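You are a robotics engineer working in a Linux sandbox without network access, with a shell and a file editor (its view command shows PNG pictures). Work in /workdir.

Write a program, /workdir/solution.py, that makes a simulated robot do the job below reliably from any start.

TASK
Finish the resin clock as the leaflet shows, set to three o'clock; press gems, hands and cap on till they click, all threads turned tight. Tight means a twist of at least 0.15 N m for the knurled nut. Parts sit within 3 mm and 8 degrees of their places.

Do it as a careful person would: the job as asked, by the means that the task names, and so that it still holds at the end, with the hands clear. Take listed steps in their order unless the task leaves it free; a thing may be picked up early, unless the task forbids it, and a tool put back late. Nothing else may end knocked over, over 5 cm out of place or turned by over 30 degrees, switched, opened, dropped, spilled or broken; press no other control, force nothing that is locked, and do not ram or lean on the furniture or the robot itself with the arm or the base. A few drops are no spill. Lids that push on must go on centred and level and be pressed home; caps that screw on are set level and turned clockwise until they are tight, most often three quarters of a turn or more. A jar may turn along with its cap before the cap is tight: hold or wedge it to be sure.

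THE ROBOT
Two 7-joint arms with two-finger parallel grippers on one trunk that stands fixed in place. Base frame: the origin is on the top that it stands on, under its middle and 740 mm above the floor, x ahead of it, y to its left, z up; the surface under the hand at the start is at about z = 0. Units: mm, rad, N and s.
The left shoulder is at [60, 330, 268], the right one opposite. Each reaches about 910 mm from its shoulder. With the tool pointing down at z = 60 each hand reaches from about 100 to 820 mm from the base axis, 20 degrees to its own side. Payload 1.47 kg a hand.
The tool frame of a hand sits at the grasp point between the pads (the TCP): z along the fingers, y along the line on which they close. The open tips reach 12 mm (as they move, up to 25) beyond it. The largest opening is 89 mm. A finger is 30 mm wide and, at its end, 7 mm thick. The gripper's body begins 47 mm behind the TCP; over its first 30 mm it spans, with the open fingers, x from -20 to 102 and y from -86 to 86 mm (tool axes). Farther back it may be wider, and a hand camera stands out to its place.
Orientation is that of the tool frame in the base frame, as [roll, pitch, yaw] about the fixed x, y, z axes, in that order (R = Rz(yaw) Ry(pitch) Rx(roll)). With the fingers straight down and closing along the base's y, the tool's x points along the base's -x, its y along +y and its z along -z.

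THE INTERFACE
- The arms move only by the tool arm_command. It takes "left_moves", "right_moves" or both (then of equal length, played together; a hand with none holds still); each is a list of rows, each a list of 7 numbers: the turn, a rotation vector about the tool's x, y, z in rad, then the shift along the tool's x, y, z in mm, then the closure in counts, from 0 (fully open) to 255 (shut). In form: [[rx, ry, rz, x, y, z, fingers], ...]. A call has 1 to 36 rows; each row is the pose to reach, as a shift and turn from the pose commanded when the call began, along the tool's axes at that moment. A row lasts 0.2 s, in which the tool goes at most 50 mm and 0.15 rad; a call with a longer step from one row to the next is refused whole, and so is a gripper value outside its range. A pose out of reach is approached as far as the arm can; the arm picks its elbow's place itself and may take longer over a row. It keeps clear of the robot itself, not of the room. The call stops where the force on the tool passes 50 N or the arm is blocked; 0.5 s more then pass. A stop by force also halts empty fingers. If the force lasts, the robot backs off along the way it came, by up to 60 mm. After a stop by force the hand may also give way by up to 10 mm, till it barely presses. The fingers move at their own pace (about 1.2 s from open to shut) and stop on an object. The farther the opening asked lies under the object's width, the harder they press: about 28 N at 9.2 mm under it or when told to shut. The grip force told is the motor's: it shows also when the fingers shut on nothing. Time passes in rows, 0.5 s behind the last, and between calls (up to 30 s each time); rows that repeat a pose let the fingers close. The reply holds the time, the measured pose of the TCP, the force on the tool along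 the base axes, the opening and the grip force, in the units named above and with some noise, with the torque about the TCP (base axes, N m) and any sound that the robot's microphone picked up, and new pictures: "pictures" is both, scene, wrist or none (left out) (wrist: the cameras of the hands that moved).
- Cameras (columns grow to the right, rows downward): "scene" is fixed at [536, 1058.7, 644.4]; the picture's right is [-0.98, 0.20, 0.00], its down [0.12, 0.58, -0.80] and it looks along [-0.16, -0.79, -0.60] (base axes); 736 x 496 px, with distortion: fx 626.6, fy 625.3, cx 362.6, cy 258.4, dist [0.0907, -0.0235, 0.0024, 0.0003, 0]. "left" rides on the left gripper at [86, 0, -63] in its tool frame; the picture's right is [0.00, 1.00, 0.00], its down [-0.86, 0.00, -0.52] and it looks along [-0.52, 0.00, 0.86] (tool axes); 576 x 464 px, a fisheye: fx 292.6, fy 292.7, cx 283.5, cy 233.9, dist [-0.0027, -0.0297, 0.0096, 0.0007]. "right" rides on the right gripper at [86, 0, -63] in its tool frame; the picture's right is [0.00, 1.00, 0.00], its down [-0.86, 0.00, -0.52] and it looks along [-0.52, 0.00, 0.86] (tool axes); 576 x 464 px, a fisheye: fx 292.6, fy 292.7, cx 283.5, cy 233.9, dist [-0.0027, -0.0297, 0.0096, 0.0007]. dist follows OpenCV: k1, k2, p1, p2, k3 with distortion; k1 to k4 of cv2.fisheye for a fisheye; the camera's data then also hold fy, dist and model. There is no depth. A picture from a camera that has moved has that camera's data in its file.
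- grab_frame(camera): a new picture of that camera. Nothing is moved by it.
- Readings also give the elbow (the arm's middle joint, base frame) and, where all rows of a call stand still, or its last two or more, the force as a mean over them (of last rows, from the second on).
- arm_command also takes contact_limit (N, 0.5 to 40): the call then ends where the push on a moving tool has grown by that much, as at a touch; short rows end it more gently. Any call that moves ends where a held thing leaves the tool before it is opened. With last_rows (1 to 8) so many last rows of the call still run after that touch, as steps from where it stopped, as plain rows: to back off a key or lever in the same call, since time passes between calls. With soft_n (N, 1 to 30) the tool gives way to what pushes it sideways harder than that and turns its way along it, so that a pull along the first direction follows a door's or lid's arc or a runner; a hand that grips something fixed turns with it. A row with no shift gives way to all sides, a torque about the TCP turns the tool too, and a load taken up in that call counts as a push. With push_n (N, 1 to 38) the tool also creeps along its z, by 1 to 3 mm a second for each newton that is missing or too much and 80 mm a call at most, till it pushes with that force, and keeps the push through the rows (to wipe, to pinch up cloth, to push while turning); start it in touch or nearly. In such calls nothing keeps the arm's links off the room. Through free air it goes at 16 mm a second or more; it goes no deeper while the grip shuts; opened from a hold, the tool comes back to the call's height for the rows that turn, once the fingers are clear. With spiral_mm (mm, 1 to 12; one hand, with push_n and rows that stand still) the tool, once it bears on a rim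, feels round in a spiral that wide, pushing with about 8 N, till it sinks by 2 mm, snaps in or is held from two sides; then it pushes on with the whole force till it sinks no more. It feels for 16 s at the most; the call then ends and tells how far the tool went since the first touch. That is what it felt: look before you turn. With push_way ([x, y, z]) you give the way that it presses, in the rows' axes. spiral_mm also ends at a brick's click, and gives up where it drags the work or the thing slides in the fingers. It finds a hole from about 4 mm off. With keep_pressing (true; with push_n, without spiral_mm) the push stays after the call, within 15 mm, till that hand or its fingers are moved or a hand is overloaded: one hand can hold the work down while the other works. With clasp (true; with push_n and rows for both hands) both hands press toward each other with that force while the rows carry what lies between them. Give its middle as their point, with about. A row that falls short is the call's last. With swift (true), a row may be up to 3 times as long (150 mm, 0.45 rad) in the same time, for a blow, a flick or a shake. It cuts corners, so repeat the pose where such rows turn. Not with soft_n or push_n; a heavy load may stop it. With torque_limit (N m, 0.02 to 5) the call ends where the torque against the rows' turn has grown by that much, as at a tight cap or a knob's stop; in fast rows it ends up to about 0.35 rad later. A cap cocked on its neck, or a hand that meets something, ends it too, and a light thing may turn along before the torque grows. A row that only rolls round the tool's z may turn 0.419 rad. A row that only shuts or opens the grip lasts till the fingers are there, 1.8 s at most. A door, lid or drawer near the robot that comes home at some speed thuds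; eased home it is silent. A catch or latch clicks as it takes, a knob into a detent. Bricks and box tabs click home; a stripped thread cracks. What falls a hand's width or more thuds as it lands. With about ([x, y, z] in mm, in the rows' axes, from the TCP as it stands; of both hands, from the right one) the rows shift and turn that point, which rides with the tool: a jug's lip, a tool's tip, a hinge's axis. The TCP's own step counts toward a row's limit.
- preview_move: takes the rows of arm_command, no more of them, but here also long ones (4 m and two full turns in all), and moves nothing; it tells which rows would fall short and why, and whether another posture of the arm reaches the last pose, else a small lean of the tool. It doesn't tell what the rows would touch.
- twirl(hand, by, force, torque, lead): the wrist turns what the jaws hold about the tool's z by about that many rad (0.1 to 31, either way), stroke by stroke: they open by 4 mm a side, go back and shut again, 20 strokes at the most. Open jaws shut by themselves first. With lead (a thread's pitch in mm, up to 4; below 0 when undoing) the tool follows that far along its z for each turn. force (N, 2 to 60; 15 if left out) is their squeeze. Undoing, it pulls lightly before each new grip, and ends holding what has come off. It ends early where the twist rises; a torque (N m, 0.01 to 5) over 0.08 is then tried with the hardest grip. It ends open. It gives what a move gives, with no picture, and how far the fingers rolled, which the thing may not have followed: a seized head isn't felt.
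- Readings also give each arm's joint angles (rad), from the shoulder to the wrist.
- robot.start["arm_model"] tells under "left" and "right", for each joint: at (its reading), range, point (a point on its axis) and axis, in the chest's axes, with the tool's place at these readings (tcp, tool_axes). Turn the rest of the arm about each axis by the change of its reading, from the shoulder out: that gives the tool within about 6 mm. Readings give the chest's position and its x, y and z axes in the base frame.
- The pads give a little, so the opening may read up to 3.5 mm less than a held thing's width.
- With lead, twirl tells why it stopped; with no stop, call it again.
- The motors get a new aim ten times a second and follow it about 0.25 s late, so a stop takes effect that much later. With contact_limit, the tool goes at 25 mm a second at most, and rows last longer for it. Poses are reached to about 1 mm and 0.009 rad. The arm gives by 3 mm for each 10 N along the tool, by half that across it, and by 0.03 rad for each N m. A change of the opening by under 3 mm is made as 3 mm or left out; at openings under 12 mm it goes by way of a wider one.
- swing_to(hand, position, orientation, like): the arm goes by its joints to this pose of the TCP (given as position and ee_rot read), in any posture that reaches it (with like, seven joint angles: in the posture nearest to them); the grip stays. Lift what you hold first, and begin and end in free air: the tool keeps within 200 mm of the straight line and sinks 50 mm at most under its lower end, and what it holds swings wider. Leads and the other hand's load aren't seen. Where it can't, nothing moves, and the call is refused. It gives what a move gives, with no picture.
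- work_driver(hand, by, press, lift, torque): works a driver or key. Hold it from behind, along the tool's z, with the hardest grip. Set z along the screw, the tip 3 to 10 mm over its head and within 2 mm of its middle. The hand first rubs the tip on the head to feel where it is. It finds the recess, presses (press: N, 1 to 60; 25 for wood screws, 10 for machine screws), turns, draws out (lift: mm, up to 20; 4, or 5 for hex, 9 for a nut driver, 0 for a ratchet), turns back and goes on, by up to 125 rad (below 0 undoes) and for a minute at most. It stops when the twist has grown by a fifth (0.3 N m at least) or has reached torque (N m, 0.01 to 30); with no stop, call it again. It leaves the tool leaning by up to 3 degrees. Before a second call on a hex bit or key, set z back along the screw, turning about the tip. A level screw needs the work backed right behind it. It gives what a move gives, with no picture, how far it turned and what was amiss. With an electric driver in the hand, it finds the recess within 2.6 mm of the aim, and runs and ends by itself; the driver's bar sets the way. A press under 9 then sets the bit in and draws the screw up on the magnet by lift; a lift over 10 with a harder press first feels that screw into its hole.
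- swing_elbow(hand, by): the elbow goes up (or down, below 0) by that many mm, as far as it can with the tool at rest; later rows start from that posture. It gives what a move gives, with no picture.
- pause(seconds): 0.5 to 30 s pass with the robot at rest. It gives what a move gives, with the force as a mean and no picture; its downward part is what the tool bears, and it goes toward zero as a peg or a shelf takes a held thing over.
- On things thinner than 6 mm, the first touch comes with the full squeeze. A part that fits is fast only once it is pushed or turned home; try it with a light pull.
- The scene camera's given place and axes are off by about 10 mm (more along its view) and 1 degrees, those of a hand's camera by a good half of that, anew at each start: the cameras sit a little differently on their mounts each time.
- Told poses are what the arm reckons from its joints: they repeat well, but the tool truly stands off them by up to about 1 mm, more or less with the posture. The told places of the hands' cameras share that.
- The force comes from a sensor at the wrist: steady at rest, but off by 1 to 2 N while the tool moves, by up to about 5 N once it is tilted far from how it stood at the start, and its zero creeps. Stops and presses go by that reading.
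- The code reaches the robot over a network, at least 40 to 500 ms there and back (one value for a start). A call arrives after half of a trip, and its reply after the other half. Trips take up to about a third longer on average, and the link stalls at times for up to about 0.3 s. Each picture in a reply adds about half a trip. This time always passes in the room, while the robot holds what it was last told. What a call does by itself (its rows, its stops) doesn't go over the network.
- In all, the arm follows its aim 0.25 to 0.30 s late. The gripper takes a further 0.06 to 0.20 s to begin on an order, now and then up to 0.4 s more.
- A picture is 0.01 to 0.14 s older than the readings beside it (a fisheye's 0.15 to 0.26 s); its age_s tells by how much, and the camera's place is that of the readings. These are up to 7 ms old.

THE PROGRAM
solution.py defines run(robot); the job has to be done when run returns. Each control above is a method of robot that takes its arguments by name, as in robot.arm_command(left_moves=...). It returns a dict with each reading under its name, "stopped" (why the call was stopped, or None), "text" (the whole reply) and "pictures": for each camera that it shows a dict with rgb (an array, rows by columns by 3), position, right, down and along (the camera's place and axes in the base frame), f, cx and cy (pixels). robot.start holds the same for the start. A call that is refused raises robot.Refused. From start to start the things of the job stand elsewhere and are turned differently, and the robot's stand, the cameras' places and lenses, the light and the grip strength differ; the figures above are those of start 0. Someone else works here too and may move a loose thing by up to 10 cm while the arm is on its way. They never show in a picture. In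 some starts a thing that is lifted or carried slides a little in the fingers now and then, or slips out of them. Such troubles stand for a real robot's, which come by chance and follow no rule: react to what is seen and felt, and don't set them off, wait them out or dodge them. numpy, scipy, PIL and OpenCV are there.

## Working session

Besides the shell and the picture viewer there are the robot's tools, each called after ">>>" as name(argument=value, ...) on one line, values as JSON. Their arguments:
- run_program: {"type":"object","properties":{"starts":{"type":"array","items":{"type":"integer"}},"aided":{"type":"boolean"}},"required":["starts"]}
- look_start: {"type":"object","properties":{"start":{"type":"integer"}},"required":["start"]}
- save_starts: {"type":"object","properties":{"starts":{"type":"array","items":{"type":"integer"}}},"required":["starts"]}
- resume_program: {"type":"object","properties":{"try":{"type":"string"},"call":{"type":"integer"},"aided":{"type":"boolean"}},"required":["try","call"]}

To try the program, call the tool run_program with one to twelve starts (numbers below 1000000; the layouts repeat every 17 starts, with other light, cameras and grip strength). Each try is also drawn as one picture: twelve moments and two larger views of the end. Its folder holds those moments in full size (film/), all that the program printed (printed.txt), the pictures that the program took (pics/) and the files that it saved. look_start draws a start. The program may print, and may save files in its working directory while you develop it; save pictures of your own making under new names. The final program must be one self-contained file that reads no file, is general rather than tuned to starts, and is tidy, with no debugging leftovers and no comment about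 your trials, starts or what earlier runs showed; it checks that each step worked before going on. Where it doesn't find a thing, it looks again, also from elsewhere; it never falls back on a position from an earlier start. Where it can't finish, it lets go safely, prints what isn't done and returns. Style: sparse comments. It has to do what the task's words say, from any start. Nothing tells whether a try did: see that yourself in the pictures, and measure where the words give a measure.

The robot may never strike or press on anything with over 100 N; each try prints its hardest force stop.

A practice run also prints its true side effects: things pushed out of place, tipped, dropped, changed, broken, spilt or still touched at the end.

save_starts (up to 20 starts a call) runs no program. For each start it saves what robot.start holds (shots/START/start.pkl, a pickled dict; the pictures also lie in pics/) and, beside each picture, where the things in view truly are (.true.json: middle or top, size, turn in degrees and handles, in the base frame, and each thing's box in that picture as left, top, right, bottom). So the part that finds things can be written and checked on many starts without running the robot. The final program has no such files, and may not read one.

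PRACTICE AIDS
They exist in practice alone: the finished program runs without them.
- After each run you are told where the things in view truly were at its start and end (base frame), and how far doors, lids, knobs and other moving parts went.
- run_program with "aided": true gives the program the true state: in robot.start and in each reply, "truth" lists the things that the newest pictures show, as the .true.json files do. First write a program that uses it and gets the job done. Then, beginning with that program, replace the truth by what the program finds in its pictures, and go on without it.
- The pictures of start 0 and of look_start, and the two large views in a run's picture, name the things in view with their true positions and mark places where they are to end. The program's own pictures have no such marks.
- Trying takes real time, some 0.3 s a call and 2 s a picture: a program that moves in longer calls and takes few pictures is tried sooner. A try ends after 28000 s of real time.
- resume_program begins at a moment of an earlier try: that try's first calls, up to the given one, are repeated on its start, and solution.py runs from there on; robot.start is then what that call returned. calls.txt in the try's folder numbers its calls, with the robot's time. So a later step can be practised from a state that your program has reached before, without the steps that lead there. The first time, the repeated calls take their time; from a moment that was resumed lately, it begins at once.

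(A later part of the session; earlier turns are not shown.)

```bash
cd /workdir; cat src/a_base.py src/b_dial.py
```

```text
"""Finishes the resin clock as its leaflet shows. Units: mm, rad, N."""
import contextlib
import copy
import itertools
import re
from collections import namedtuple

import cv2
import numpy as np
from scipy import ndimage
from scipy.optimize import least_squares, minimize
from scipy.spatial import ConvexHull
from scipy.spatial.distance import cdist
from scipy.spatial.transform import Rotation

UP = np.array([0.0, 0.0, 1.0])
TOOL_DOWN = np.diag([-1.0, 1.0, -1.0])
SIDE = {'left': 1, 'right': -1}
SHOULDER = {'left': np.array([60.0, 330.0, 0.0]), 'right': np.array([60.0, -330.0, 0.0])}
SHOULDER_Z, UPPER_ARM, FOREARM = 268.0, 298.0, 360.0
CAMERA = np.array([86.0, 0.0, -88.0])  # in the tool's axes, from between the fingertips
TIP = 25.0  # from the TCP to the fingertips
OPEN, SHUT = 89.0, 0.0
CARRY, HOVER = 110.0, 55.0

DIAL_Z, DIAL_R, HOLE_R = 32.0, 118.0, 95.0
PLATE_Z, HOLDER_Z, SPINDLE_TOP = 20.0, 15.0, 76.0


class Trouble(Exception):
    pass


def norm(v):
    return np.linalg.norm(v, axis=-1)


def unit(v):
    return v / norm(v)[..., None]


def apart(a, b):
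    return norm(np.asarray(a)[..., :2] - np.asarray(b)[..., :2])


def wrap(angle, period=2 * np.pi):
    return (angle + period / 2) % period - period / 2


def ramp(x, low, high):
    return np.clip((x - low) / (high - low), 0, 1)


def turn(vector):
    return cv2.Rodrigues(np.asarray(vector, float))[0]


def heading(angle):
    return np.array([np.cos(angle), np.sin(angle), 0.0])


def bearing(v):
    return float(np.arctan2(v[1], v[0]))


def at_height(p, z):
    return np.array([p[0], p[1], z], float)


def around(count):
    return np.arange(count) * 2 * np.pi / count


def attitude(yaw, tilt=0.0, spin=0.0):
    """Turned to yaw, tipped so that the top leans toward yaw, then spun about its own axis."""
    return turn(UP * yaw) @ turn([0, tilt, 0]) @ turn(UP * spin)


def tool(yaw, lean=0.0):
    """Fingers down with the camera looking toward yaw; a positive lean takes the camera higher."""
    return attitude(yaw, lean) @ TOOL_DOWN


def split(R):
    """Yaw and remaining tilt (a rotation vector) of a tool orientation."""
    _, _, z, w = Rotation.from_matrix(R @ TOOL_DOWN).as_quat()
    yaw = wrap(2 * np.arctan2(z, w))
    return yaw, Rotation.from_matrix(tool(yaw).T @ R).as_rotvec()


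class Frame:
    """A place on the table with axes as on the leaflet: right, up (toward yaw) and height."""

    def __init__(self, x, y, yaw):
        self.centre, self.yaw = np.array([x, y, 0.0]), yaw
        self.axes = np.array([heading(yaw - np.pi / 2), heading(yaw), UP])

    def local(self, points):
        return (points - self.centre) @ self.axes.T

    def point(self, right, up, z):
        return self.centre + np.stack(np.broadcast_arrays(right, up, z), -1) @ self.axes

    def toward(self, hour):
        return self.yaw - hour * np.pi / 6

    def holes(self):
        return self.point(HOLE_R * np.sin(around(12)), HOLE_R * np.cos(around(12)), DIAL_Z)


class View:
    """A picture with its camera; mount is a correction (shift, turn) in the camera's axes."""

    def __init__(self, picture, mount=None, balance=1.0, gap=OPEN):
        self.picture, self.rgb, self.balance, self.gap = picture, picture['rgb'], balance, gap
        u, _, vt = np.linalg.svd(np.array([picture['right'], picture['down'], picture['along']], float).T)
        self.R, self.p = u @ vt, np.array(picture['position'], float)
        if mount is not None:
            self.p, self.R = self.p + self.R @ mount[:3], self.R @ turn(mount[3:])
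        self.focal = np.array([picture['f'], picture['fy']])
        self.centre = np.array([picture['cx'], picture['cy']])
        self.k = np.array(picture['dist'], float)
        self.fisheye = picture['model'] == 'fisheye'
        self.blank = np.zeros(self.rgb.shape[:2], np.uint8)

    def without(self, pieces, margin):
        """The same view with small convex pieces blanked out."""
        view = copy.copy(self)
        view.blank = self.blank.copy()
        for piece in pieces:
            if np.any((piece - self.p) @ self.R[:, 2] > 0):
                corners = cv2.convexHull(np.int32(self.project(piece).round()))
                cv2.fillConvexPoly(view.blank, corners, 1)
                cv2.polylines(view.blank, [corners], True, 1, int(1 + 2 * margin * self.focal[0] / norm(piece.mean(0) - self.p)))
        return view

    def stretch(self, angle):
        s = angle * angle
        return 1 + s * (self.k[0] + s * (self.k[1] + s * (self.k[2] + s * self.k[3])))

    def project(self, points):
        q = (np.asarray(points, float) - self.p) @ self.R
        r = np.hypot(q[..., 0], q[..., 1]) + 1e-9
        angle = np.minimum(np.arctan2(r, q[..., 2]), 1.45)
        if self.fisheye:
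            spread = angle * self.stretch(angle)
        else:
            t = np.tan(np.minimum(angle, 1.0))
            spread = t * (1 + self.k[0] * t ** 2 + self.k[1] * t ** 4)
        return self.centre + self.focal * q[..., :2] * (spread / r)[..., None]

    def hit(self, pixels, z):
        q = (np.asarray(pixels, float) - self.centre) / self.focal
        angle = r = norm(q) + 1e-9
        for _ in range(10):
            angle = r / self.stretch(angle)
        ray = np.concatenate([q * (np.sin(angle) / r)[..., None], np.cos(angle)[..., None]], -1) @ self.R.T
        return self.p + ray * ((z - self.p[2]) / np.minimum(ray[..., 2], -1e-3))[..., None]

    def sample(self, points, image=None):
        where = self.project(points).astype(np.float32)
        return cv2.remap(self.rgb if image is None else image, where[..., 0], where[..., 1], cv2.INTER_LINEAR)

    def shows(self, points):
        """Whether points are in the picture, clear of the lens's rim and of the gripper."""
        pixels = self.project(points)
        size = np.array(self.rgb.shape[1::-1])
        column, row = np.moveaxis(np.clip(pixels.round().astype(int), 0, size - 1), -1, 0)
        inside = np.all((pixels > 2) & (pixels < size - 3), -1) & (self.blank[row, column] == 0)
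        if not self.fisheye:
            return inside
        u, v = np.moveaxis((pixels - self.centre) / self.focal, -1, 0)
        past_fingers = (v < 0.09 + 0.08 * ramp(self.gap, 50, OPEN)) | (np.abs(u) < 0.0038 * self.gap - 0.05)
        return inside & (np.hypot(u, v) < 0.97) & (v < 0.6) & past_fingers


class Load(namedtuple('Load', 'kind middle turn gap grip')):
    """A held part; its middle and turn are in the tool's axes."""

    def blade(self):
        spheres = self.kind.spheres[1:]
        return np.c_[self.middle + (spheres[:, :3] - self.kind.middle * UP) @ self.turn.T, spheres[:, 3]]


class Arm:
    """One arm; poses are (tip, R), with the tip between the fingertips."""

    def __init__(self, rig, side):
        self.rig, self.side, self.shoulder = rig, side, SHOULDER[side]
        self.opening, self.load = OPEN, None
        self.mount, self.balance = None, 1.0

    def read(self, name):
        return np.array(self.rig.reply[f'{self.side}_{name}'], float)

    @property
    def R(self):
        return Rotation.from_euler('xyz', self.read('ee_rot')).as_matrix()

    @property
    def tip(self):
        return self.read('position') + self.R[:, 2] * TIP

    @property
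    def gap(self):
        return float(self.read('finger_gap'))

    def holds(self):
        return self.load is not None and self.gap > 0.6 * self.load.gap and 'left the tool' not in self.rig.reply['text']

    def counts(self):
        return 255 if self.opening <= SHUT else float(np.clip((89.3 - self.opening) / 0.35, 0, 255))

    def twist(self, tip, yaw):
        """The last joint's share of a yaw, zero in the middle of its range."""
        return wrap(yaw - bearing(tip - self.shoulder) - np.pi)

    def wrist(self, tip, R):
        """Where the last joint but one stands, off the tool's axis toward the shoulder."""
        on_axis = tip - 272 * R[:, 2]
        inward = at_height(self.shoulder, SHOULDER_Z) - on_axis
        return on_axis + 76 * unit(inward - (inward @ R[:, 2]) * R[:, 2])

    def elbow(self, tip, R):
        """Where the elbow stands for a pose when it is as high as it can be."""
        root = at_height(self.shoulder, SHOULDER_Z)
        reach = self.wrist(tip, R) - root
        span = norm(reach)
        rise = np.arcsin(reach[2] / span) + np.arccos(np.clip((UPPER_ARM ** 2 + span ** 2 - FOREARM ** 2) / (2 * UPPER_ARM * span), -1, 1))
        return root + UPPER_ARM * (np.cos(rise) * heading(bearing(reach)) + np.sin(rise) * UP)

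    def span(self, tip, R):
        return norm(self.wrist(tip, R) - at_height(self.shoulder, SHOULDER_Z))

    def strain(self, tip, R):
        """A penalty for poses near the ends of the arm's range."""
        sideways = abs(R[:, 2] @ heading(bearing(tip - self.shoulder) + np.pi / 2))
        return (max(self.span(tip, R) - 610, 0) + 0.5 * max(200 - apart(tip - 272 * R[:, 2], self.shoulder), 0)
                + 30 * max(abs(self.twist(tip, split(R)[0])) - 2.5, 0) + 120 * max(sideways - 0.3, 0))

    def wound(self):
        """Whether the upper arm or the forearm has rolled far out of the arm's plane."""
        return np.abs(self.read('joint angles')[[2, 4]]).max() > 1.0

    def unwind(self):
        """Goes by the joints to a plain posture with the fingers down, high over where they are."""
        side, out = SIDE[self.side], bearing(self.tip - self.shoulder)
        twist = np.clip(self.twist(self.tip, split(self.R)[0]), -2.5, 2.5)
        with contextlib.suppress(self.rig.robot.Refused):
            self.rig.call('swing_to', hand=self.side, position=at_height(self.tip, max(self.tip[2], 200) + TIP).tolist(),
                          orientation=Rotation.from_matrix(tool(out + np.pi + twist)).as_euler('xyz').tolist(),
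                          like=[-side * out, 0.0, 0.0, 1.5, 0.0, 1.4, float(side * twist)])

    def spheres(self, pose=None):
        """Spheres that wrap the arm's links as they stand, or as they would for a pose."""
        tip, R = pose or (self.tip, self.R)
        out = bearing(tip - self.shoulder) if pose else -SIDE[self.side] * self.read('joint angles')[0]
        root = at_height(self.shoulder, SHOULDER_Z)
        joints = [root, root + 62 * heading(out + np.pi / 2), self.elbow(tip, R) if pose else self.read('elbow'), self.wrist(tip, R), tip]
        return np.array([[*p, 62] for a, b in zip(joints, joints[1:]) for p in np.linspace(a, b, 5)])

    def raise_elbow(self, slack=0.0):
        if norm(self.read('elbow') - self.elbow(self.tip, self.R)) > slack:
            self.rig.call('swing_elbow', hand=self.side, by=200)

    def route(self, stops, step=45.0):
        """Poses in small steps through the stops, turning the way the wrist has room for."""
        tip, (yaw, tilt) = self.tip, split(self.R)
        joint = SIDE[self.side] * self.read('joint angles')[6]
        twist = joint + wrap(self.twist(tip, yaw) - joint)
        poses = []
        for goal, R in stops:
            goal_yaw, goal_tilt = split(R)
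            sweep = wrap(bearing(goal - self.shoulder) - bearing(tip - self.shoulder))
            change = wrap(goal_yaw - yaw)
            if abs(twist + change - sweep) > max(np.pi, abs(twist) + 0.15):
                change -= 2 * np.pi * np.sign(twist + change - sweep)
            turning = abs(change) + norm(goal_tilt - tilt)
            count = int(np.ceil(max(1, (norm(goal - tip) + TIP * turning) / step, turning / 0.13)))
            for s in np.arange(1, count + 1) / count:
                poses.append((tip + s * (goal - tip), tool(yaw + s * change) @ turn(tilt + s * (goal_tilt - tilt))))
            tip, yaw, tilt, twist = goal, yaw + change, goal_tilt, twist + change - sweep
        return poses

    def rows(self, poses):
        p0, R0 = self.read('position'), self.R
        rows, spin = [], np.zeros(3)
        for tip, R in poses:
            short = Rotation.from_matrix(R0.T @ R).as_rotvec()
            spin = min((short + k * 2 * np.pi * short / (norm(short) + 1e-9) for k in (0, -1, 1)), key=lambda v: norm(v - spin))
            rows.append([*spin.tolist(), *(R0.T @ (tip - R[:, 2] * TIP - p0)).tolist(), self.counts()])
        return rows

    def reaches(self, poses):
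        """Whether the arm could follow the poses, but for a slight miss of the first; nothing moves."""
        sparse = poses[::-1][::len(poses) // 34 + 1][::-1]
        try:
            reply = self.rig.robot.preview_move(**{f'{self.side}_moves': self.rows(sparse)})
        except self.rig.robot.Refused:
            return False
        slight = len(sparse) > 1 and re.search(r'row 1 \(row 1: the arm would meet[^;]*; short by [0-6]\.', reply['text'])
        return bool(slight) or 'fall short' not in reply['text']

    def command(self, rows, look=False, **options):
        reply = self.rig.call('arm_command', **{f'{self.side}_moves': rows},
                              pictures='wrist' if look else 'none', **options)
        return View(reply['pictures'][self.side], self.mount, self.balance, self.gap) if look else None

    def follow(self, poses, **options):
        """Runs the poses and tells whether the last one was reached without a stop."""
        count = 22 if options else 12
        for _ in range(len(poses) // count + 3):
            poses = self.route(poses[:1]) + poses[1:]
            self.command(self.rows(poses[:count]), **options)
            poses = poses[count:]
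            if self.rig.reply['stopped'] or 'out of reach' in self.rig.reply['text']:
                return False
            if not poses:
                return True
            if not options:
                self.raise_elbow(100)
        return False

    def move(self, tip, R, step=45.0, **options):
        return self.follow(self.route([(tip, R)], step), **options)

    def lift(self, height, step=45.0):
        if self.tip[2] < height:
            self.move(at_height(self.tip, height), self.R, step)

    def settle(self, tip, R, within=0.8):
        for _ in range(6):
            miss = tip - self.tip
            if norm(miss[:2]) < within and norm(miss) < 1.5 and np.linalg.norm(self.R - R) < 0.025:
                break
            self.move(tip - 0.4 * miss * (norm(miss) < 2.5), R, step=20)

    def stay(self, rows=1, **options):
        return self.command([[0.0] * 6 + [self.counts()]] * rows, **options)

    def grip(self, opening):
        self.opening = opening
        self.stay()

    def look(self):
        return self.stay(look=True)


class Rig:
    def __init__(self, robot):
        self.robot, self.reply = robot, robot.start
        self.arms = [Arm(self, side) for side in SIDE]
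        self.clicked, self.chance = False, np.random.default_rng(0)

    def call(self, name, **arguments):
        self.reply = getattr(self.robot, name)(**arguments)
        self.clicked |= bool(re.search(r'heard.*(snap|click)', self.reply['text']))
        return self.reply


def plane(middle, half, step, z):
    """Points of a level square; rows run along x and columns along y."""
    s = np.arange(-half, half + step / 2, step)
    x, y = np.meshgrid(middle[0] + s, middle[1] + s, indexing='ij')
    return np.stack([x, y, np.full_like(x, z)], -1)


def match(views, points, quality, pattern, size, yaws):
    """The frame in which a pattern (right, up -> weight) best fits a quality of the colours at the points."""
    votes, weights = np.zeros(points.shape[:2]), np.zeros(points.shape[:2])
    for view in views:
        steep = (view.p[2] - points[..., 2]) / norm(points - view.p)
        weight = view.shows(points) * ramp(steep, 0.3, 0.9) ** 2
        votes += weight * quality(view, points)
        weights += weight
    seen = (votes / (weights + 0.02)).astype(np.float32)
    patch = plane([0, 0], size, norm(points[0, 1] - points[0, 0]), 0)
    best, frame = 0.3, None
    for yaw in yaws:
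        kernel = pattern(*np.moveaxis(Frame(0, 0, yaw).local(patch), -1, 0)[:2])
        score = cv2.filter2D(seen, -1, kernel / kernel.clip(0).sum(), borderType=cv2.BORDER_CONSTANT)
        cell = np.unravel_index(score.argmax(), score.shape)
        if score[cell] > best:
            best, frame = score[cell], Frame(*points[cell][:2], yaw)
    return frame


def rough_dial(views):
    """Matches the dial's half of blue sea."""
    def blue(view, points):
        rgb = view.sample(points, cv2.GaussianBlur(view.rgb, (0, 0), 1.2)).astype(float)
        return ramp((rgb[..., 2] - rgb[..., 0]) / (rgb.max(-1) + 10), 0.1, 0.25)

    def sea(right, up):
        radius = np.hypot(right, up)
        return np.where((radius < DIAL_R) & (up < 9), 1.0, -0.7 * (radius < 150))

    return match(views, plane([400, 0], 700, 5.0, DIAL_Z), blue, sea, 150, around(72))


def dark_spots(view, middle, half=150):
    """Pixels at the centres of hole-sized dark spots at the dial's height."""
    step = 0.5
    points = plane(middle, half, step, DIAL_Z)
    level = view.sample(points, view.rgb.max(-1)).astype(np.float32)
    ground = cv2.morphologyEx(cv2.GaussianBlur(level, (0, 0), 1.5), cv2.MORPH_CLOSE, np.ones((25, 25), np.uint8))
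    labels, _ = ndimage.label(cv2.GaussianBlur(level, (0, 0), 1) < 0.55 * ground)
    spots = []
    for i, box in enumerate(ndimage.find_objects(labels), 1):
        blob = points[box][labels[box] == i]
        if 12 < len(blob) * step ** 2 < 60 and np.ptp(blob, axis=0).max() < 10 and view.shows(blob).all():
            spots.append(view.project(blob.mean(0)))
    return np.array(spots).reshape(-1, 2)


def ring_of_holes(spots, guess):
    """The hours and indices of the spots that form a ring of holes, turned as near to the guess as they allow."""
    z = spots[:, 0] + 1j * spots[:, 1]
    best, found = 4.5, None
    for (a, b), steps in itertools.product(itertools.permutations(z, 2), range(2, 7)):
        spoke = (a - b) / (1 - np.exp(1j * steps * np.pi / 6))
        if 0.8 < abs(spoke) / HOLE_R < 1.2:
            yaw = guess.yaw + wrap(np.angle(spoke) - guess.yaw, np.pi / 6)
            misses = np.abs((a - spoke + abs(spoke) * np.exp(1j * (yaw - around(12))))[:, None] - z)
            score = ramp(misses.min(1), 12, 3).sum()
            if score > best:
                hours = np.flatnonzero(misses.min(1) < 10)
                best, found = score, (hours, misses.argmin(1)[hours])
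    return found


def calibrate(views, guess):
    """The camera's mount and the dial's frame from views of the holes, or None if they disagree."""
    sightings = []
    for view in views:
        pixels = dark_spots(view, guess.centre)
        ring = ring_of_holes(view.hit(pixels, DIAL_Z), guess)
        if ring:
            sightings.append((view.picture, ring[0], pixels[ring[1]]))
    if len(sightings) < 4:
        return None

    def errors(x):
        holes = Frame(*x[6:]).holes()
        return np.concatenate([(View(picture, x[:6]).project(holes[hours]) - pixels).ravel()
                               for picture, hours, pixels in sightings] + [x[:3] / 40, x[3:6] / 0.08])

    x = np.r_[np.zeros(6), guess.centre[:2], guess.yaw]
    for loss, scale in (('soft_l1', 5.0), ('cauchy', 0.7)):
        fit = least_squares(errors, x, loss=loss, f_scale=scale, x_scale=[1, 1, 1, 0.005, 0.005, 0.005, 1, 1, 0.01])
        x = fit.x
    return (x[:6], Frame(*x[6:])) if np.median(np.abs(fit.fun)) < 0.8 else None
```

```bash
cd /workdir; cat src/c_parts.py src/d_room.py
```

```text
PALETTE = {
    'wood': [(170, 146, 128), (147, 119, 98), (127, 96, 67), (118, 85, 54), (95, 69, 49), (99, 67, 39), (70, 48, 32)],
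    'holder': [(218, 192, 150), (184, 155, 110)],
    'clock': [(151, 163, 152), (116, 130, 116), (66, 76, 62), (122, 186, 191), (42, 143, 165), (28, 89, 128), (54, 109, 139)],
    'white': [(211, 210, 212), (165, 162, 160)],
    'black': [(14, 8, 5), (36, 24, 16), (34, 31, 29), (53, 48, 45), (82, 79, 79), (115, 112, 113)],
    'red': [(98, 25, 16), (143, 52, 48), (165, 35, 36), (200, 105, 105)],
    'orange': [(167, 91, 40), (171, 86, 24), (187, 93, 15), (105, 46, 10), (215, 130, 65)],
    'purple': [(107, 54, 135), (92, 57, 106), (50, 24, 52), (165, 130, 190)],
    'green': [(38, 61, 18), (51, 130, 53), (69, 116, 61), (120, 170, 120)],
    'pink': [(185, 111, 134), (207, 139, 162), (235, 195, 210), (75, 34, 38)],
    'brass': [(178, 138, 42), (124, 86, 15), (93, 61, 11), (52, 27, 2), (227, 214, 136), (255, 250, 180)]}
GROUNDS = ('wood', 'holder', 'clock')


def hue(rgb):
    r, g, b = np.moveaxis(np.log(np.asarray(rgb, np.float32) + 10), -1, 0)
    return np.stack([r - g, b - g, (r + g + b) / 9], -1)


def hues(view, points):
    return hue(view.sample(points, cv2.GaussianBlur(view.rgb, (0, 0), 0.6)) * view.balance)


def colours(view, points):
    """For each colour of the palette, how likely it is that the view shows it at the points."""
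    seen = hues(view, points).reshape(-1, 3)
    misses = np.array([cdist(seen, hue(shades)).min(1) for shades in PALETTE.values()], np.float32)
    weights = np.exp((misses.min(0) - misses) / 0.03)
    return dict(zip(PALETTE, (weights / weights.sum(0)).reshape(-1, *points.shape[:2])))


def lathe(*profile, sides=12):
    return np.array([radius * heading(angle) + z * UP for radius, z in profile for angle in around(sides)])


def slab(height, *outline):
    return np.array([(x, side * y, z) for x, y in outline for side in (1, -1) for z in (0, height)], float)


class Kind:
    """A sort of part: convex pieces around an upright axis, and the tilts at which it can come to rest."""

    def __init__(self, name, colour, pieces, width, middle, depth, tilts=(0,), yaws=(0,), blade=()):
        self.name, self.colour, self.width, self.middle, self.depth = name, colour, width, middle, depth
        self.hulls, self.yaws = [ConvexHull(piece) for piece in pieces], yaws
        self.glossy, self.bladed = name == 'black gem', len(blade) > 0
        self.rests = [(tilt, 0.0) for tilt in np.radians(tilts)] + [(np.pi / 2, np.pi / 2), (np.pi / 2, -np.pi / 2)] * self.bladed
        self.vertices = np.vstack(pieces)
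        self.height, self.length = self.vertices[:, 2].max(), self.vertices[:, 0].max()
        self.spheres = np.array([(0, 0, middle, width / 2 + 1), *((x, 0, 0, 6) for x in blade)], float)

    def facings(self, tilt):
        """The yaws to try at a tilt."""
        return self.yaws if len(self.yaws) > 1 or np.sin(tilt) < 0.01 else around(8)


def gem(colour, r, tilts):
    pieces = [lathe((r, 8), (r, 17), (r * 0.55, 21)), lathe((2.7, 0), (3.5, 1), (3.5, 8), sides=8)]
    return Kind(f'{colour} gem', colour, pieces, 2 * r, 12.5, 2.0, tilts)


def hand(name, overturned, *outline):
    return Kind(name, 'black', [lathe((8, 0), (8, 9)), slab(1.5, *outline)], 16, 4.5, 2.0, (0, overturned), around(36),
                np.arange(14, outline[-1][0], 10))


GEMS = {'black': gem('black', 11, (0, 45, 90, 141, 180)),
        **{colour: gem(colour, 9, (0, 53, 90, 135, 180)) for colour in ('red', 'orange', 'purple', 'green')}}
PETAL = slab(8, (0, 0), (16, 6.6), (21.5, 2), (22.5, 0))
ROSETTE = Kind('rosette', 'pink', [PETAL @ turn(UP * angle) for angle in around(8)], 43, 4, 2.5, yaws=around(32)[:4])
NUT = Kind('nut', 'brass', [lathe((12, 0), (12, 9), sides=16)], 24, 4.5, 1.2, (0, 90))
HOUR_HAND = hand('hour hand', 171, (6, 3.4), (40, 7.3), (56, 0))
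MINUTE_HAND = hand('minute hand', 174, (6, 3.4), (57.5, 5), (80, 0))
CAP = Kind('cap', 'brass', [lathe((7, 0), (7, 9.5), (5, 12), (1, 13))], 14, 6, 3.5, (0, 90, 165))
KINDS = [*GEMS.values(), ROSETTE, NUT, HOUR_HAND, MINUTE_HAND, CAP]

SPINDLE_AND_SUN = [lathe((5, DIAL_Z), (4, 51), (2, SPINDLE_TOP)), lathe((15, 0), (15, 1)) + [35, 47, DIAL_Z]]
LEAFLET = [(slab(2, (-35, 30), (35, 30)) + [right, up, 0]) @ turn([-slope, 0, 0])
           for slope, rows in ((0, 3), (np.pi / 3, 5)) for up in 30 + 60 * np.arange(rows) for right in range(-175, 176, 70)]
CAMERA_STAND = [lathe((46, 0), (46, 70)), slab(38, (-95, 24), (0, 24)) + 70 * UP, slab(38, (0, 24), (68, 24)) + 70 * UP,
                *(lathe((18, z), (18, z + 60)) + [-5, -3, 0] for z in range(100, 400, 60))]


class Part:
    """A part at rest on a floor, placed by the middle of its body."""

    def __init__(self, kind, x, y, yaw, tilt, floor, spin=0.0):
        self.kind, self.yaw, self.tilt, self.floor, self.spin = kind, yaw, tilt, floor, spin
        self.R = attitude(yaw, tilt, spin)
        lift = kind.middle * self.R[2, 2] - (kind.vertices @ self.R[2]).min()
        self.middle = np.array([x, y, floor + lift])
        self.foot = self.middle - kind.middle * self.R[:, 2]
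        self.score = self.match = self.margin = 0.0

    def shifted(self, dx, dy, dyaw):
        return Part(self.kind, self.middle[0] + dx, self.middle[1] + dy, self.yaw + dyaw, self.tilt, self.floor, self.spin)

    def lowered(self, tilt):
        """A hand that stands on its point, let down about that point to another tilt."""
        far_end = [self.kind.length, 0, -self.kind.middle]
        return Part(self.kind, *(self.middle + (self.R - attitude(self.yaw, tilt)) @ far_end)[:2], self.yaw, tilt, self.floor)

    def pieces(self):
        return [self.foot + hull.points @ self.R.T for hull in self.kind.hulls]

    def spheres(self):
        return np.c_[self.foot + self.kind.spheres[:, :3] @ self.R.T, self.kind.spheres[:, 3]]

    def covers(self, place):
        spheres = self.spheres()
        return np.any(apart(spheres, place) < spheres[:, 3] + 3)

    def nears(self, other):
        mine, theirs = self.spheres(), other.spheres()
        return np.any(cdist(mine[:, :2], theirs[:, :2]) < mine[:, 3:] + theirs[:, 3] + 15)

    def plausible(self):
        return self.match > 0.42 and self.score > 6


class Patch:
    """What one view says for and against a kind of part on a level square."""

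    def __init__(self, view, place, kind):
        half = 16 + 1.1 * kind.length
        self.eye, self.z, self.step = view.p, place[2], 0.2 + half / 200
        points = plane(place, half, self.step, self.z)
        self.corner = points[0, 0, :2]
        share, seen, self.shown = colours(view, points), hues(view, points), view.shows(points)
        paper = cv2.morphologyEx(share['white'], cv2.MORPH_OPEN, np.ones((round(13 / self.step),) * 2))
        ground, glint = sum(share[name] for name in GROUNDS) + 0.5 * paper, share['white'] - paper
        change = seen - np.median(seen[ground >= np.median(ground)], 0)
        own = share[kind.colour]
        if kind.glossy:
            own = own * ramp(seen[..., 0] - seen[..., 1], 0.45, 0.25)
            evidence = 2 * own + glint * 1.5 - 1
        else:
            unlike = np.maximum(ramp(norm(change), 0, 0.4), glint)
            evidence = own - ground + 4 * (unlike - cv2.GaussianBlur(unlike, (0, 0), 1.5 / self.step))
        dark = ramp(-change[..., 2], 0.03, 0.2)
        mirror = 0.5 * dark * (1 - own) - 0.5 * (own + glint) - 0.3 * (1 - dark)
        self.own, self.glint, self.evidence, self.mirror = (np.float32(a * self.shown) for a in (own, glint, evidence, mirror))

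    def outline(self, part):
        """2 where the part shows its own colour, 1 where the facets of a black gem mirror the table."""
        mask = np.zeros(self.own.shape, np.uint8)
        sight = unit(self.eye - part.middle)
        for hull in part.kind.hulls[::1 if sight @ part.R[:, 2] < 0 else -1]:
            rays = part.foot + hull.points @ part.R.T - self.eye
            cast = (self.eye + rays * ((self.z - self.eye[2]) / rays[:, 2:]))[:, :2]
            cells = ((cast - self.corner)[:, ::-1] * 16 / self.step).round().astype(np.int32)
            cv2.fillConvexPoly(mask, cv2.convexHull(cells), 1 if part.kind.glossy else 2, shift=4)
            if part.kind.glossy:
                normals = hull.equations[:, :3] @ part.R.T
                facing = normals @ sight
                cv2.fillPoly(mask, cells[hull.simplices[(facing > 0) & (2 * facing * normals[:, 2] > sight[2])]], 2, shift=4)
        return mask

    def score(self, part):
        mask = self.outline(part)
        return float(self.evidence[mask == 2].sum() + self.mirror[mask == 1].sum()) * self.step ** 2

    def match(self, part):
        """How fully the colour fills the part's outline and leaves its surroundings free."""
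        mask = self.outline(part)
        rim = (cv2.dilate(mask, np.ones((3, 3)), iterations=round(4 / self.step)) > 0) & (mask == 0)
        filled = (self.own + self.glint)[mask == 2].sum() / max(self.shown[mask == 2].sum(), 0.75 * np.sum(mask == 2), 1)
        return filled - cv2.mean(self.own, np.uint8(rim))[0]


def polish(part, patches, steps):
    def scored(trial):
        trial.score = np.mean([patch.score(trial) for patch in patches])
        return trial

    moves = [(1, 0, 0), (0, 1, 0)] + [(0, 0, 1 / part.kind.length)] * (len(part.kind.facings(part.tilt)) > 1)
    part = scored(part)
    for step in steps:
        for _ in range(6):
            best = max((scored(part.shifted(*np.multiply(move, s))) for move in moves for s in (step, -step)),
                       key=lambda trial: trial.score)
            if best.score <= part.score:
                break
            part = best
    return part


def identify(views, place, kinds, floors, upright=False):
    """The part of one of the kinds (all of a colour) that best explains what the views show near a place."""
    fits = []
    for kind in kinds:
        patches = [Patch(view, place, kind) for view in views]
        for (tilt, spin), floor in itertools.product(kind.rests[:1 if upright else None], floors):
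            trials = [Part(kind, *(place - x * attitude(yaw, tilt, spin)[:, 0])[:2], yaw, tilt, floor, spin)
                      for yaw in kind.facings(tilt) for x in kind.spheres[:, 0]]
            trials = [polish(trial, patches, () if kind.bladed else (3,)) for trial in trials]
            trials.sort(key=lambda trial: -trial.score)
            part = max((polish(trial, patches, (3, 1.5, 0.7, 0.3)) for trial in trials[:3]), key=lambda trial: trial.score)
            part.match = np.mean([patch.match(part) for patch in patches])
            part.score = part.score * (np.clip(part.match, 0.1, 0.6) / 0.6 if upright else 1) + 6 * (tilt == 0)
            fits.append(part)
    best, *others = sorted(fits, key=lambda part: -part.score)
    best.margin = (best.score - others[0].score) * len(views) if others else np.inf
    return best


def pieces_of(parts):
    return [piece for part in parts for piece in part.pieces()]


def alike(colour):
    return [kind for kind in KINDS if kind.colour == colour]


def box(q, low, high):
    """Signed distance from a box."""
    d = np.maximum(np.asarray(low) - q, q - np.asarray(high))
    return norm(np.maximum(d, 0)) + np.minimum(d.max(-1), 0)


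def post(points, middle, radius, low, high):
    """Signed distance from an upright cylinder."""
    return box(np.stack([apart(points, middle), points[..., 2]], -1), [-radius, low], [radius, high])


def hand_spheres(opening):
    """Spheres (x, y, z, radius) that wrap the gripper, in the tool's axes from between the fingertips."""
    half = opening / 2
    finger = [(x, half + 3.5, z, 3.5) for x in (-12, -4, 4, 12) for z in (-3.5, -10)]
    finger += [(x, half + 7, z, 7) for x in (-9, 0, 9) for z in (-18, -31)]
    finger += [(0, half + 18, -50, 13), (0, 48 + 0.6 * half, -68, 11)]
    body = [(0, 27, z, 30) for z in (-98, -130, -162)]
    middle = [(92, 0, -108, 24), (58, 0, -133, 12), (-42, 0, -118, 22), (-42, 0, -135, 22)]
    middle += [(0, 0, z, 46) for z in (-200, -245, -290)]
    return np.array([(x, s * y, z, r) for x, y, z, r in finger + body for s in (1, -1)] + middle, float)


def hovering(poses):
    return [(tip - HOVER * R[:, 2], R) for tip, R in poses]


class Room:
    """What the hands have to keep clear of."""

    def __init__(self, arms, dial):
        self.arms, self.dial, self.holder, self.leaflet = arms, dial, None, None
        self.parts, self.mounted = [], []

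    def fixtures(self, points):
        """Distance from everything but the table, the loose parts and the arms' links."""
        q = self.dial.local(points)
        sheet = self.leaflet.local(points) if self.leaflet else q - [20, 150, 0]
        width = 215 if self.leaflet else 250
        distances = [
            box(q, [-127, -127, -50], [127, 127, 20]), post(points, self.dial.centre, DIAL_R, -50, DIAL_Z),
            post(points, self.dial.centre, 4, 0, SPINDLE_TOP),
            np.maximum(box(sheet, [-width, -50, -50], [width, 220, 275]), 0.5 * sheet[..., 2] - 0.866 * sheet[..., 1]),
            400 - q[..., 1], 920 - np.abs(q[..., 0] + 40), box(q, [-900, 305, -50], [900, 500, 130]), box(q, [455, 215, -50], [900, 500, 60]),
            box(q, [-900, 160, 680], [900, 500, 900]), post(points, [0, 0], 50, -50, 70), box(points, [-100, -27, 70], [72, 27, 108]),
            post(points, [-5, -3], 20, 0, 900)]
        for shoulder in SHOULDER.values():
            distances += [post(points, shoulder, 64, -50, 12), post(points, shoulder, 48, 0, 320)]
        if self.holder:
            distances.append(box(self.holder.local(points), [-96, -71, -50], [96, 71, HOLDER_Z]))
        return np.min(distances, 0)

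    def on_table(self, points, margin=0):
        return box(self.dial.local(points)[..., :2], [-660, -430], [660, 400]) < -margin

    def floor(self, points):
        """The height of what a part at these places would rest on."""
        on_holder = box(self.holder.local(points)[..., :2], [-95, -70], [95, 70]) < 0 if self.holder else False
        return np.select([apart(points, self.dial.centre) < DIAL_R,
                          box(self.dial.local(points)[..., :2], [-125, -125], [125, 125]) < 0, on_holder],
                         [DIAL_Z, PLATE_Z, HOLDER_Z], 0.0)

    def find_furniture(self, views):
        """Measures the gem holder and the lower edge of the leaflet."""
        def board(right, up):
            outside = np.maximum(np.abs(right) - 95, np.abs(up) - 70)
            return np.where(outside < 0, 1.0, -1.0 * (outside < 20))

        def edge(right, up):
            return np.where((np.abs(right) < 210) & (up > 0), 1.0, -0.7) * (np.abs(up) < 14) * (np.abs(right) < 240)

        def paper(view, points):
            share = colours(view, points)
            return share['white'] + 0.5 * share['holder']

        yaws = self.dial.yaw + np.radians(np.arange(-30, 31))
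        self.holder = match(views, plane(self.dial.point(-260, -20, 0), 240, 2.0, HOLDER_Z),
                            lambda view, points: colours(view, points)['holder'], board, 150, yaws) or self.holder
        self.leaflet = match(views, plane(self.dial.point(0, 180, 0), 330, 2.0, 0), paper, edge, 244, yaws[10:-10]) or self.leaflet

    def floors(self, place):
        """The heights at which the foot of a part near a place could be; a gem may stand in a hole."""
        levels = set(self.floor(place + 6 * np.array([heading(angle) for angle in around(4)])))
        if apart(self.dial.holes(), place).min() < 6:
            levels.add(DIAL_Z - 7)
        return levels | {HOLDER_Z - 9} if HOLDER_Z in levels else levels

    def spot(self, views, middle, half):
        """The loose parts that the views show within a square, taken as upright."""
        if not views:
            return []
        points = plane(middle, half, 2.5, 0)
        points[..., 2] = self.floor(points) + 9
        free = (self.fixtures(points) > 2) & self.on_table(points)
        views = self.without_known(views)
        names = sorted({kind.colour for kind in KINDS})
        votes, total = np.zeros((len(names), len(views), *free.shape), np.float16), 0.1
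        for k, view in enumerate(views):
            shown, share = view.shows(points), colours(view, points)
            weight = shown * free * (300 * (view.p[2] - points[..., 2]) / norm(points - view.p) ** 2) ** 2
            votes[:, k] = [weight * (cv2.blur(share[name] * shown, (5, 5)) + 0.001) for name in names]
            total = total + weight
        peaks, fits, parts = [], [], []
        for colour, vote in zip(names, votes):
            support = vote.sum(0, dtype=float) / total
            for i, j in np.argwhere((support > 0.3) & (support == ndimage.maximum_filter(support, 7))):
                best = [views[k] for k in np.argsort(-vote[:, i, j])[:3] if vote[k, i, j] > 0]
                peaks.append((support[i, j], colour, points[i, j], best))
        for _, colour, place, best in sorted(peaks, key=lambda peak: -peak[0]):
            if not any(part.covers(place) and part.match > 0.68 for part, _, _ in fits):
                fits.append((identify(best, place, alike(colour), self.floors(place), upright=True), place, best))
        for part, place, best in sorted(fits, key=lambda fit: -fit[0].score * fit[0].match):
            if any(other.covers(place) for other in parts):
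                continue
            if any(other.nears(part) and other.kind.colour == part.kind.colour for other in parts):
                rest = [view.without(pieces_of(parts), 1.0) for view in best]
                part = identify(rest, place, alike(part.kind.colour), self.floors(place), upright=True)
            if part.plausible() and self.on_table(part.middle) and not any(other.covers(part.middle) for other in parts):
                parts.append(part)
        return parts

    def without_known(self, views):
        """The views with the fixed things blanked out that could be taken for loose parts."""
        known = CAMERA_STAND + pieces_of(self.mounted) + [self.dial.point(*piece.T) for piece in SPINDLE_AND_SUN]
        if self.leaflet:
            known += [self.leaflet.point(*piece.T) for piece in LEAFLET]
        return [view.without(known, 2.0) for view in views]

    def without_neighbours(self, views, part):
        others = pieces_of(other for other in self.parts if other is not part and other.nears(part))
        return [view.without(others, 0.5) for view in self.without_known(views)]

    def distance(self, arm, points, skip=None, arm_margin=10):
        spheres = np.vstack([part.spheres() for part in self.parts + self.mounted if part is not skip]
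                            + [other.spheres() + [0, 0, 0, arm_margin] for other in self.arms if other is not arm])
        gaps = (cdist(points.reshape(-1, 3), spheres[:, :3]) - spheres[:, 3]).min(1)
        return np.minimum(self.fixtures(points), gaps.reshape(points.shape[:-1]))

    def clearance(self, arm, poses, opening, skip=None, arm_margin=10):
        """Per pose, the room left around the fingers and around the rest of the hand, the wrist and the elbow."""
        spheres = hand_spheres(opening)
        if arm.load:
            spheres = np.vstack([spheres, arm.load.blade()])
        points = np.array([np.vstack([tip + spheres[:, :3] @ R.T, arm.wrist(tip, R), arm.elbow(tip, R)]) for tip, R in poses])
        radii, fingers = np.r_[spheres[:, 3], 70, 70], np.r_[spheres[:, 2] > -40, False, False]
        room = self.distance(arm, points, skip, arm_margin) - radii
        return room[:, fingers].min(1), np.minimum(room, points[..., 2] - radii)[:, ~fingers].min(1)

    def access(self, arm, poses, opening, skip=None):
        """Per pose, the room left around the hand there and on the way in along the fingers."""
        hover = hovering(poses)
        lifted = [(at_height(tip, max(tip[2], CARRY)), R) for tip, R in hover]
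        return np.minimum.reduce([self.clearance(arm, poses, opening, skip)[1],
                                  *self.clearance(arm, hover, opening, skip), *self.clearance(arm, lifted, opening, skip)])

    def path(self, arm, tip, R, skip=None):
        """Poses that lift the hand, take it round the furniture and lower it to a pose; None if there's no room."""
        def ends(tip, R):
            rise = CARRY - tip[2] if tip[2] < CARRY - 8 else 0
            slanted = [tip - rise * R[:, 2] / max(-R[2, 2], 0.7)] if rise and R[2, 2] > -0.995 else []
            return [tip + rise * UP] + slanted

        def swung(via, angle, R):
            return via, turn(UP * (bearing(via - arm.shoulder) - angle)) @ R

        def trial(leave, vias, enter):
            poses = arm.route([(leave, arm.R), *vias, (enter, R), (tip, R)])
            tips = np.array([p for p, _ in poses])
            room = np.minimum(*self.clearance(arm, poses, max(arm.opening, 20), skip, arm_margin=-20))
            ease = np.minimum.reduce([room, apart(tips, arm.shoulder) - 200, [660 - arm.span(*pose) for pose in poses]])
            blocked = room.min() < min(3, room[0] - 1, room[-1] - 1)
            cost = np.inf if blocked else np.sum(np.maximum(30 - ease, 0) ** 2) / 30 + len(poses)
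            return cost, -1 if blocked else ease[tips[:, 2] > CARRY - 9].min(initial=99), poses

        leave, enter = min(itertools.product(ends(arm.tip, arm.R), ends(tip, R)), key=lambda e: trial(e[0], [], e[1])[0])
        trials = [trial(leave, [], enter)]
        if trials[0][1] < 30:
            height = max(leave[2], enter[2])
            start, end = wrap(bearing(leave - arm.shoulder)), wrap(bearing(enter - arm.shoulder))
            arc = [at_height(arm.shoulder + 320 * heading(a), height) for a in (start, (start + end) / 2, end)]
            raised = [at_height(p, max(height, 240)) for p in (leave, enter)]
            trials.append(trial(leave, [(raised[0], arm.R), (raised[1], R)], enter))
            inward = [self.dial.point(np.clip(self.dial.local(p)[0], -400, 400), 0, height) for p in (leave, enter)]
            for via in arc + inward + [np.array([250, 0, height]), at_height(self.dial.centre, height)]:
                trials.append(trial(leave, [swung(via, start, arm.R), swung(via, end, R)], enter))
            trials.append(trial(leave, [swung(arc[0], start, arm.R), swung(arc[1], start, arm.R),
                                        swung(arc[1], end, R), swung(arc[2], end, R)], enter))
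        cost, _, poses = min(trials, key=lambda t: t[0])
        return poses if cost < np.inf else None

    def ranked(self, arm, poses, scores, skip=None, entries=None):
        """Indices of the best poses that the arm can get to, each by way of its entry pose; best first."""
        scores = np.array([score - arm.strain(*pose) if score > -60 else -np.inf for pose, score in zip(poses, scores)])
        tips, turns = (np.array(column) for column in zip(*poses))
        for _ in range(14):
            i = int(np.argmax(scores))
            if scores[i] < -60:
                return
            tip, R = poses[i]
            path = self.path(arm, *(entries or poses)[i], skip)
            if path and arm.reaches(path + [poses[i]]):
                yield i
            scores -= (12 * ramp(norm(R[:, 2] - turns[..., 2]) + norm(tip - tips) / 500, 0.25, 0)
                       * (1 + ramp(turns[..., 0] @ R[:, 0], 0.5, 1)))
            scores[i] = -np.inf

    def vantages(self, arm, point, distance, unlike, slant):
        """Poses that point the fingers at a place from a distance, and how good each is to look from."""
        grid = list(itertools.product(around(16), (0.0, 0.3, -0.3, 0.55)))
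        poses = [(point - distance * tool(yaw, lean)[:, 2], tool(yaw, lean)) for yaw, lean in grid]
        room = np.minimum(*self.clearance(arm, poses, arm.opening))
        sights = np.array([tip + R @ CAMERA - point for tip, R in poses])
        blocked = self.fixtures(point + sights * np.linspace(0.25, 1, 12)[:, None, None]).min(0)
        scores = np.where(room > 4, np.minimum(room, 30), -np.inf) + np.minimum(blocked - 20, 0)
        scores -= [25 * abs(lean - slant) + 2 * abs(wrap(yaw - split(arm.R)[0])) for yaw, lean in grid]
        for view in unlike:
            scores -= 35 * ramp(norm(unit(sights) - unit(view.p - point)), min(0.75, 130 / distance), 0.1)
        return poses, scores
```

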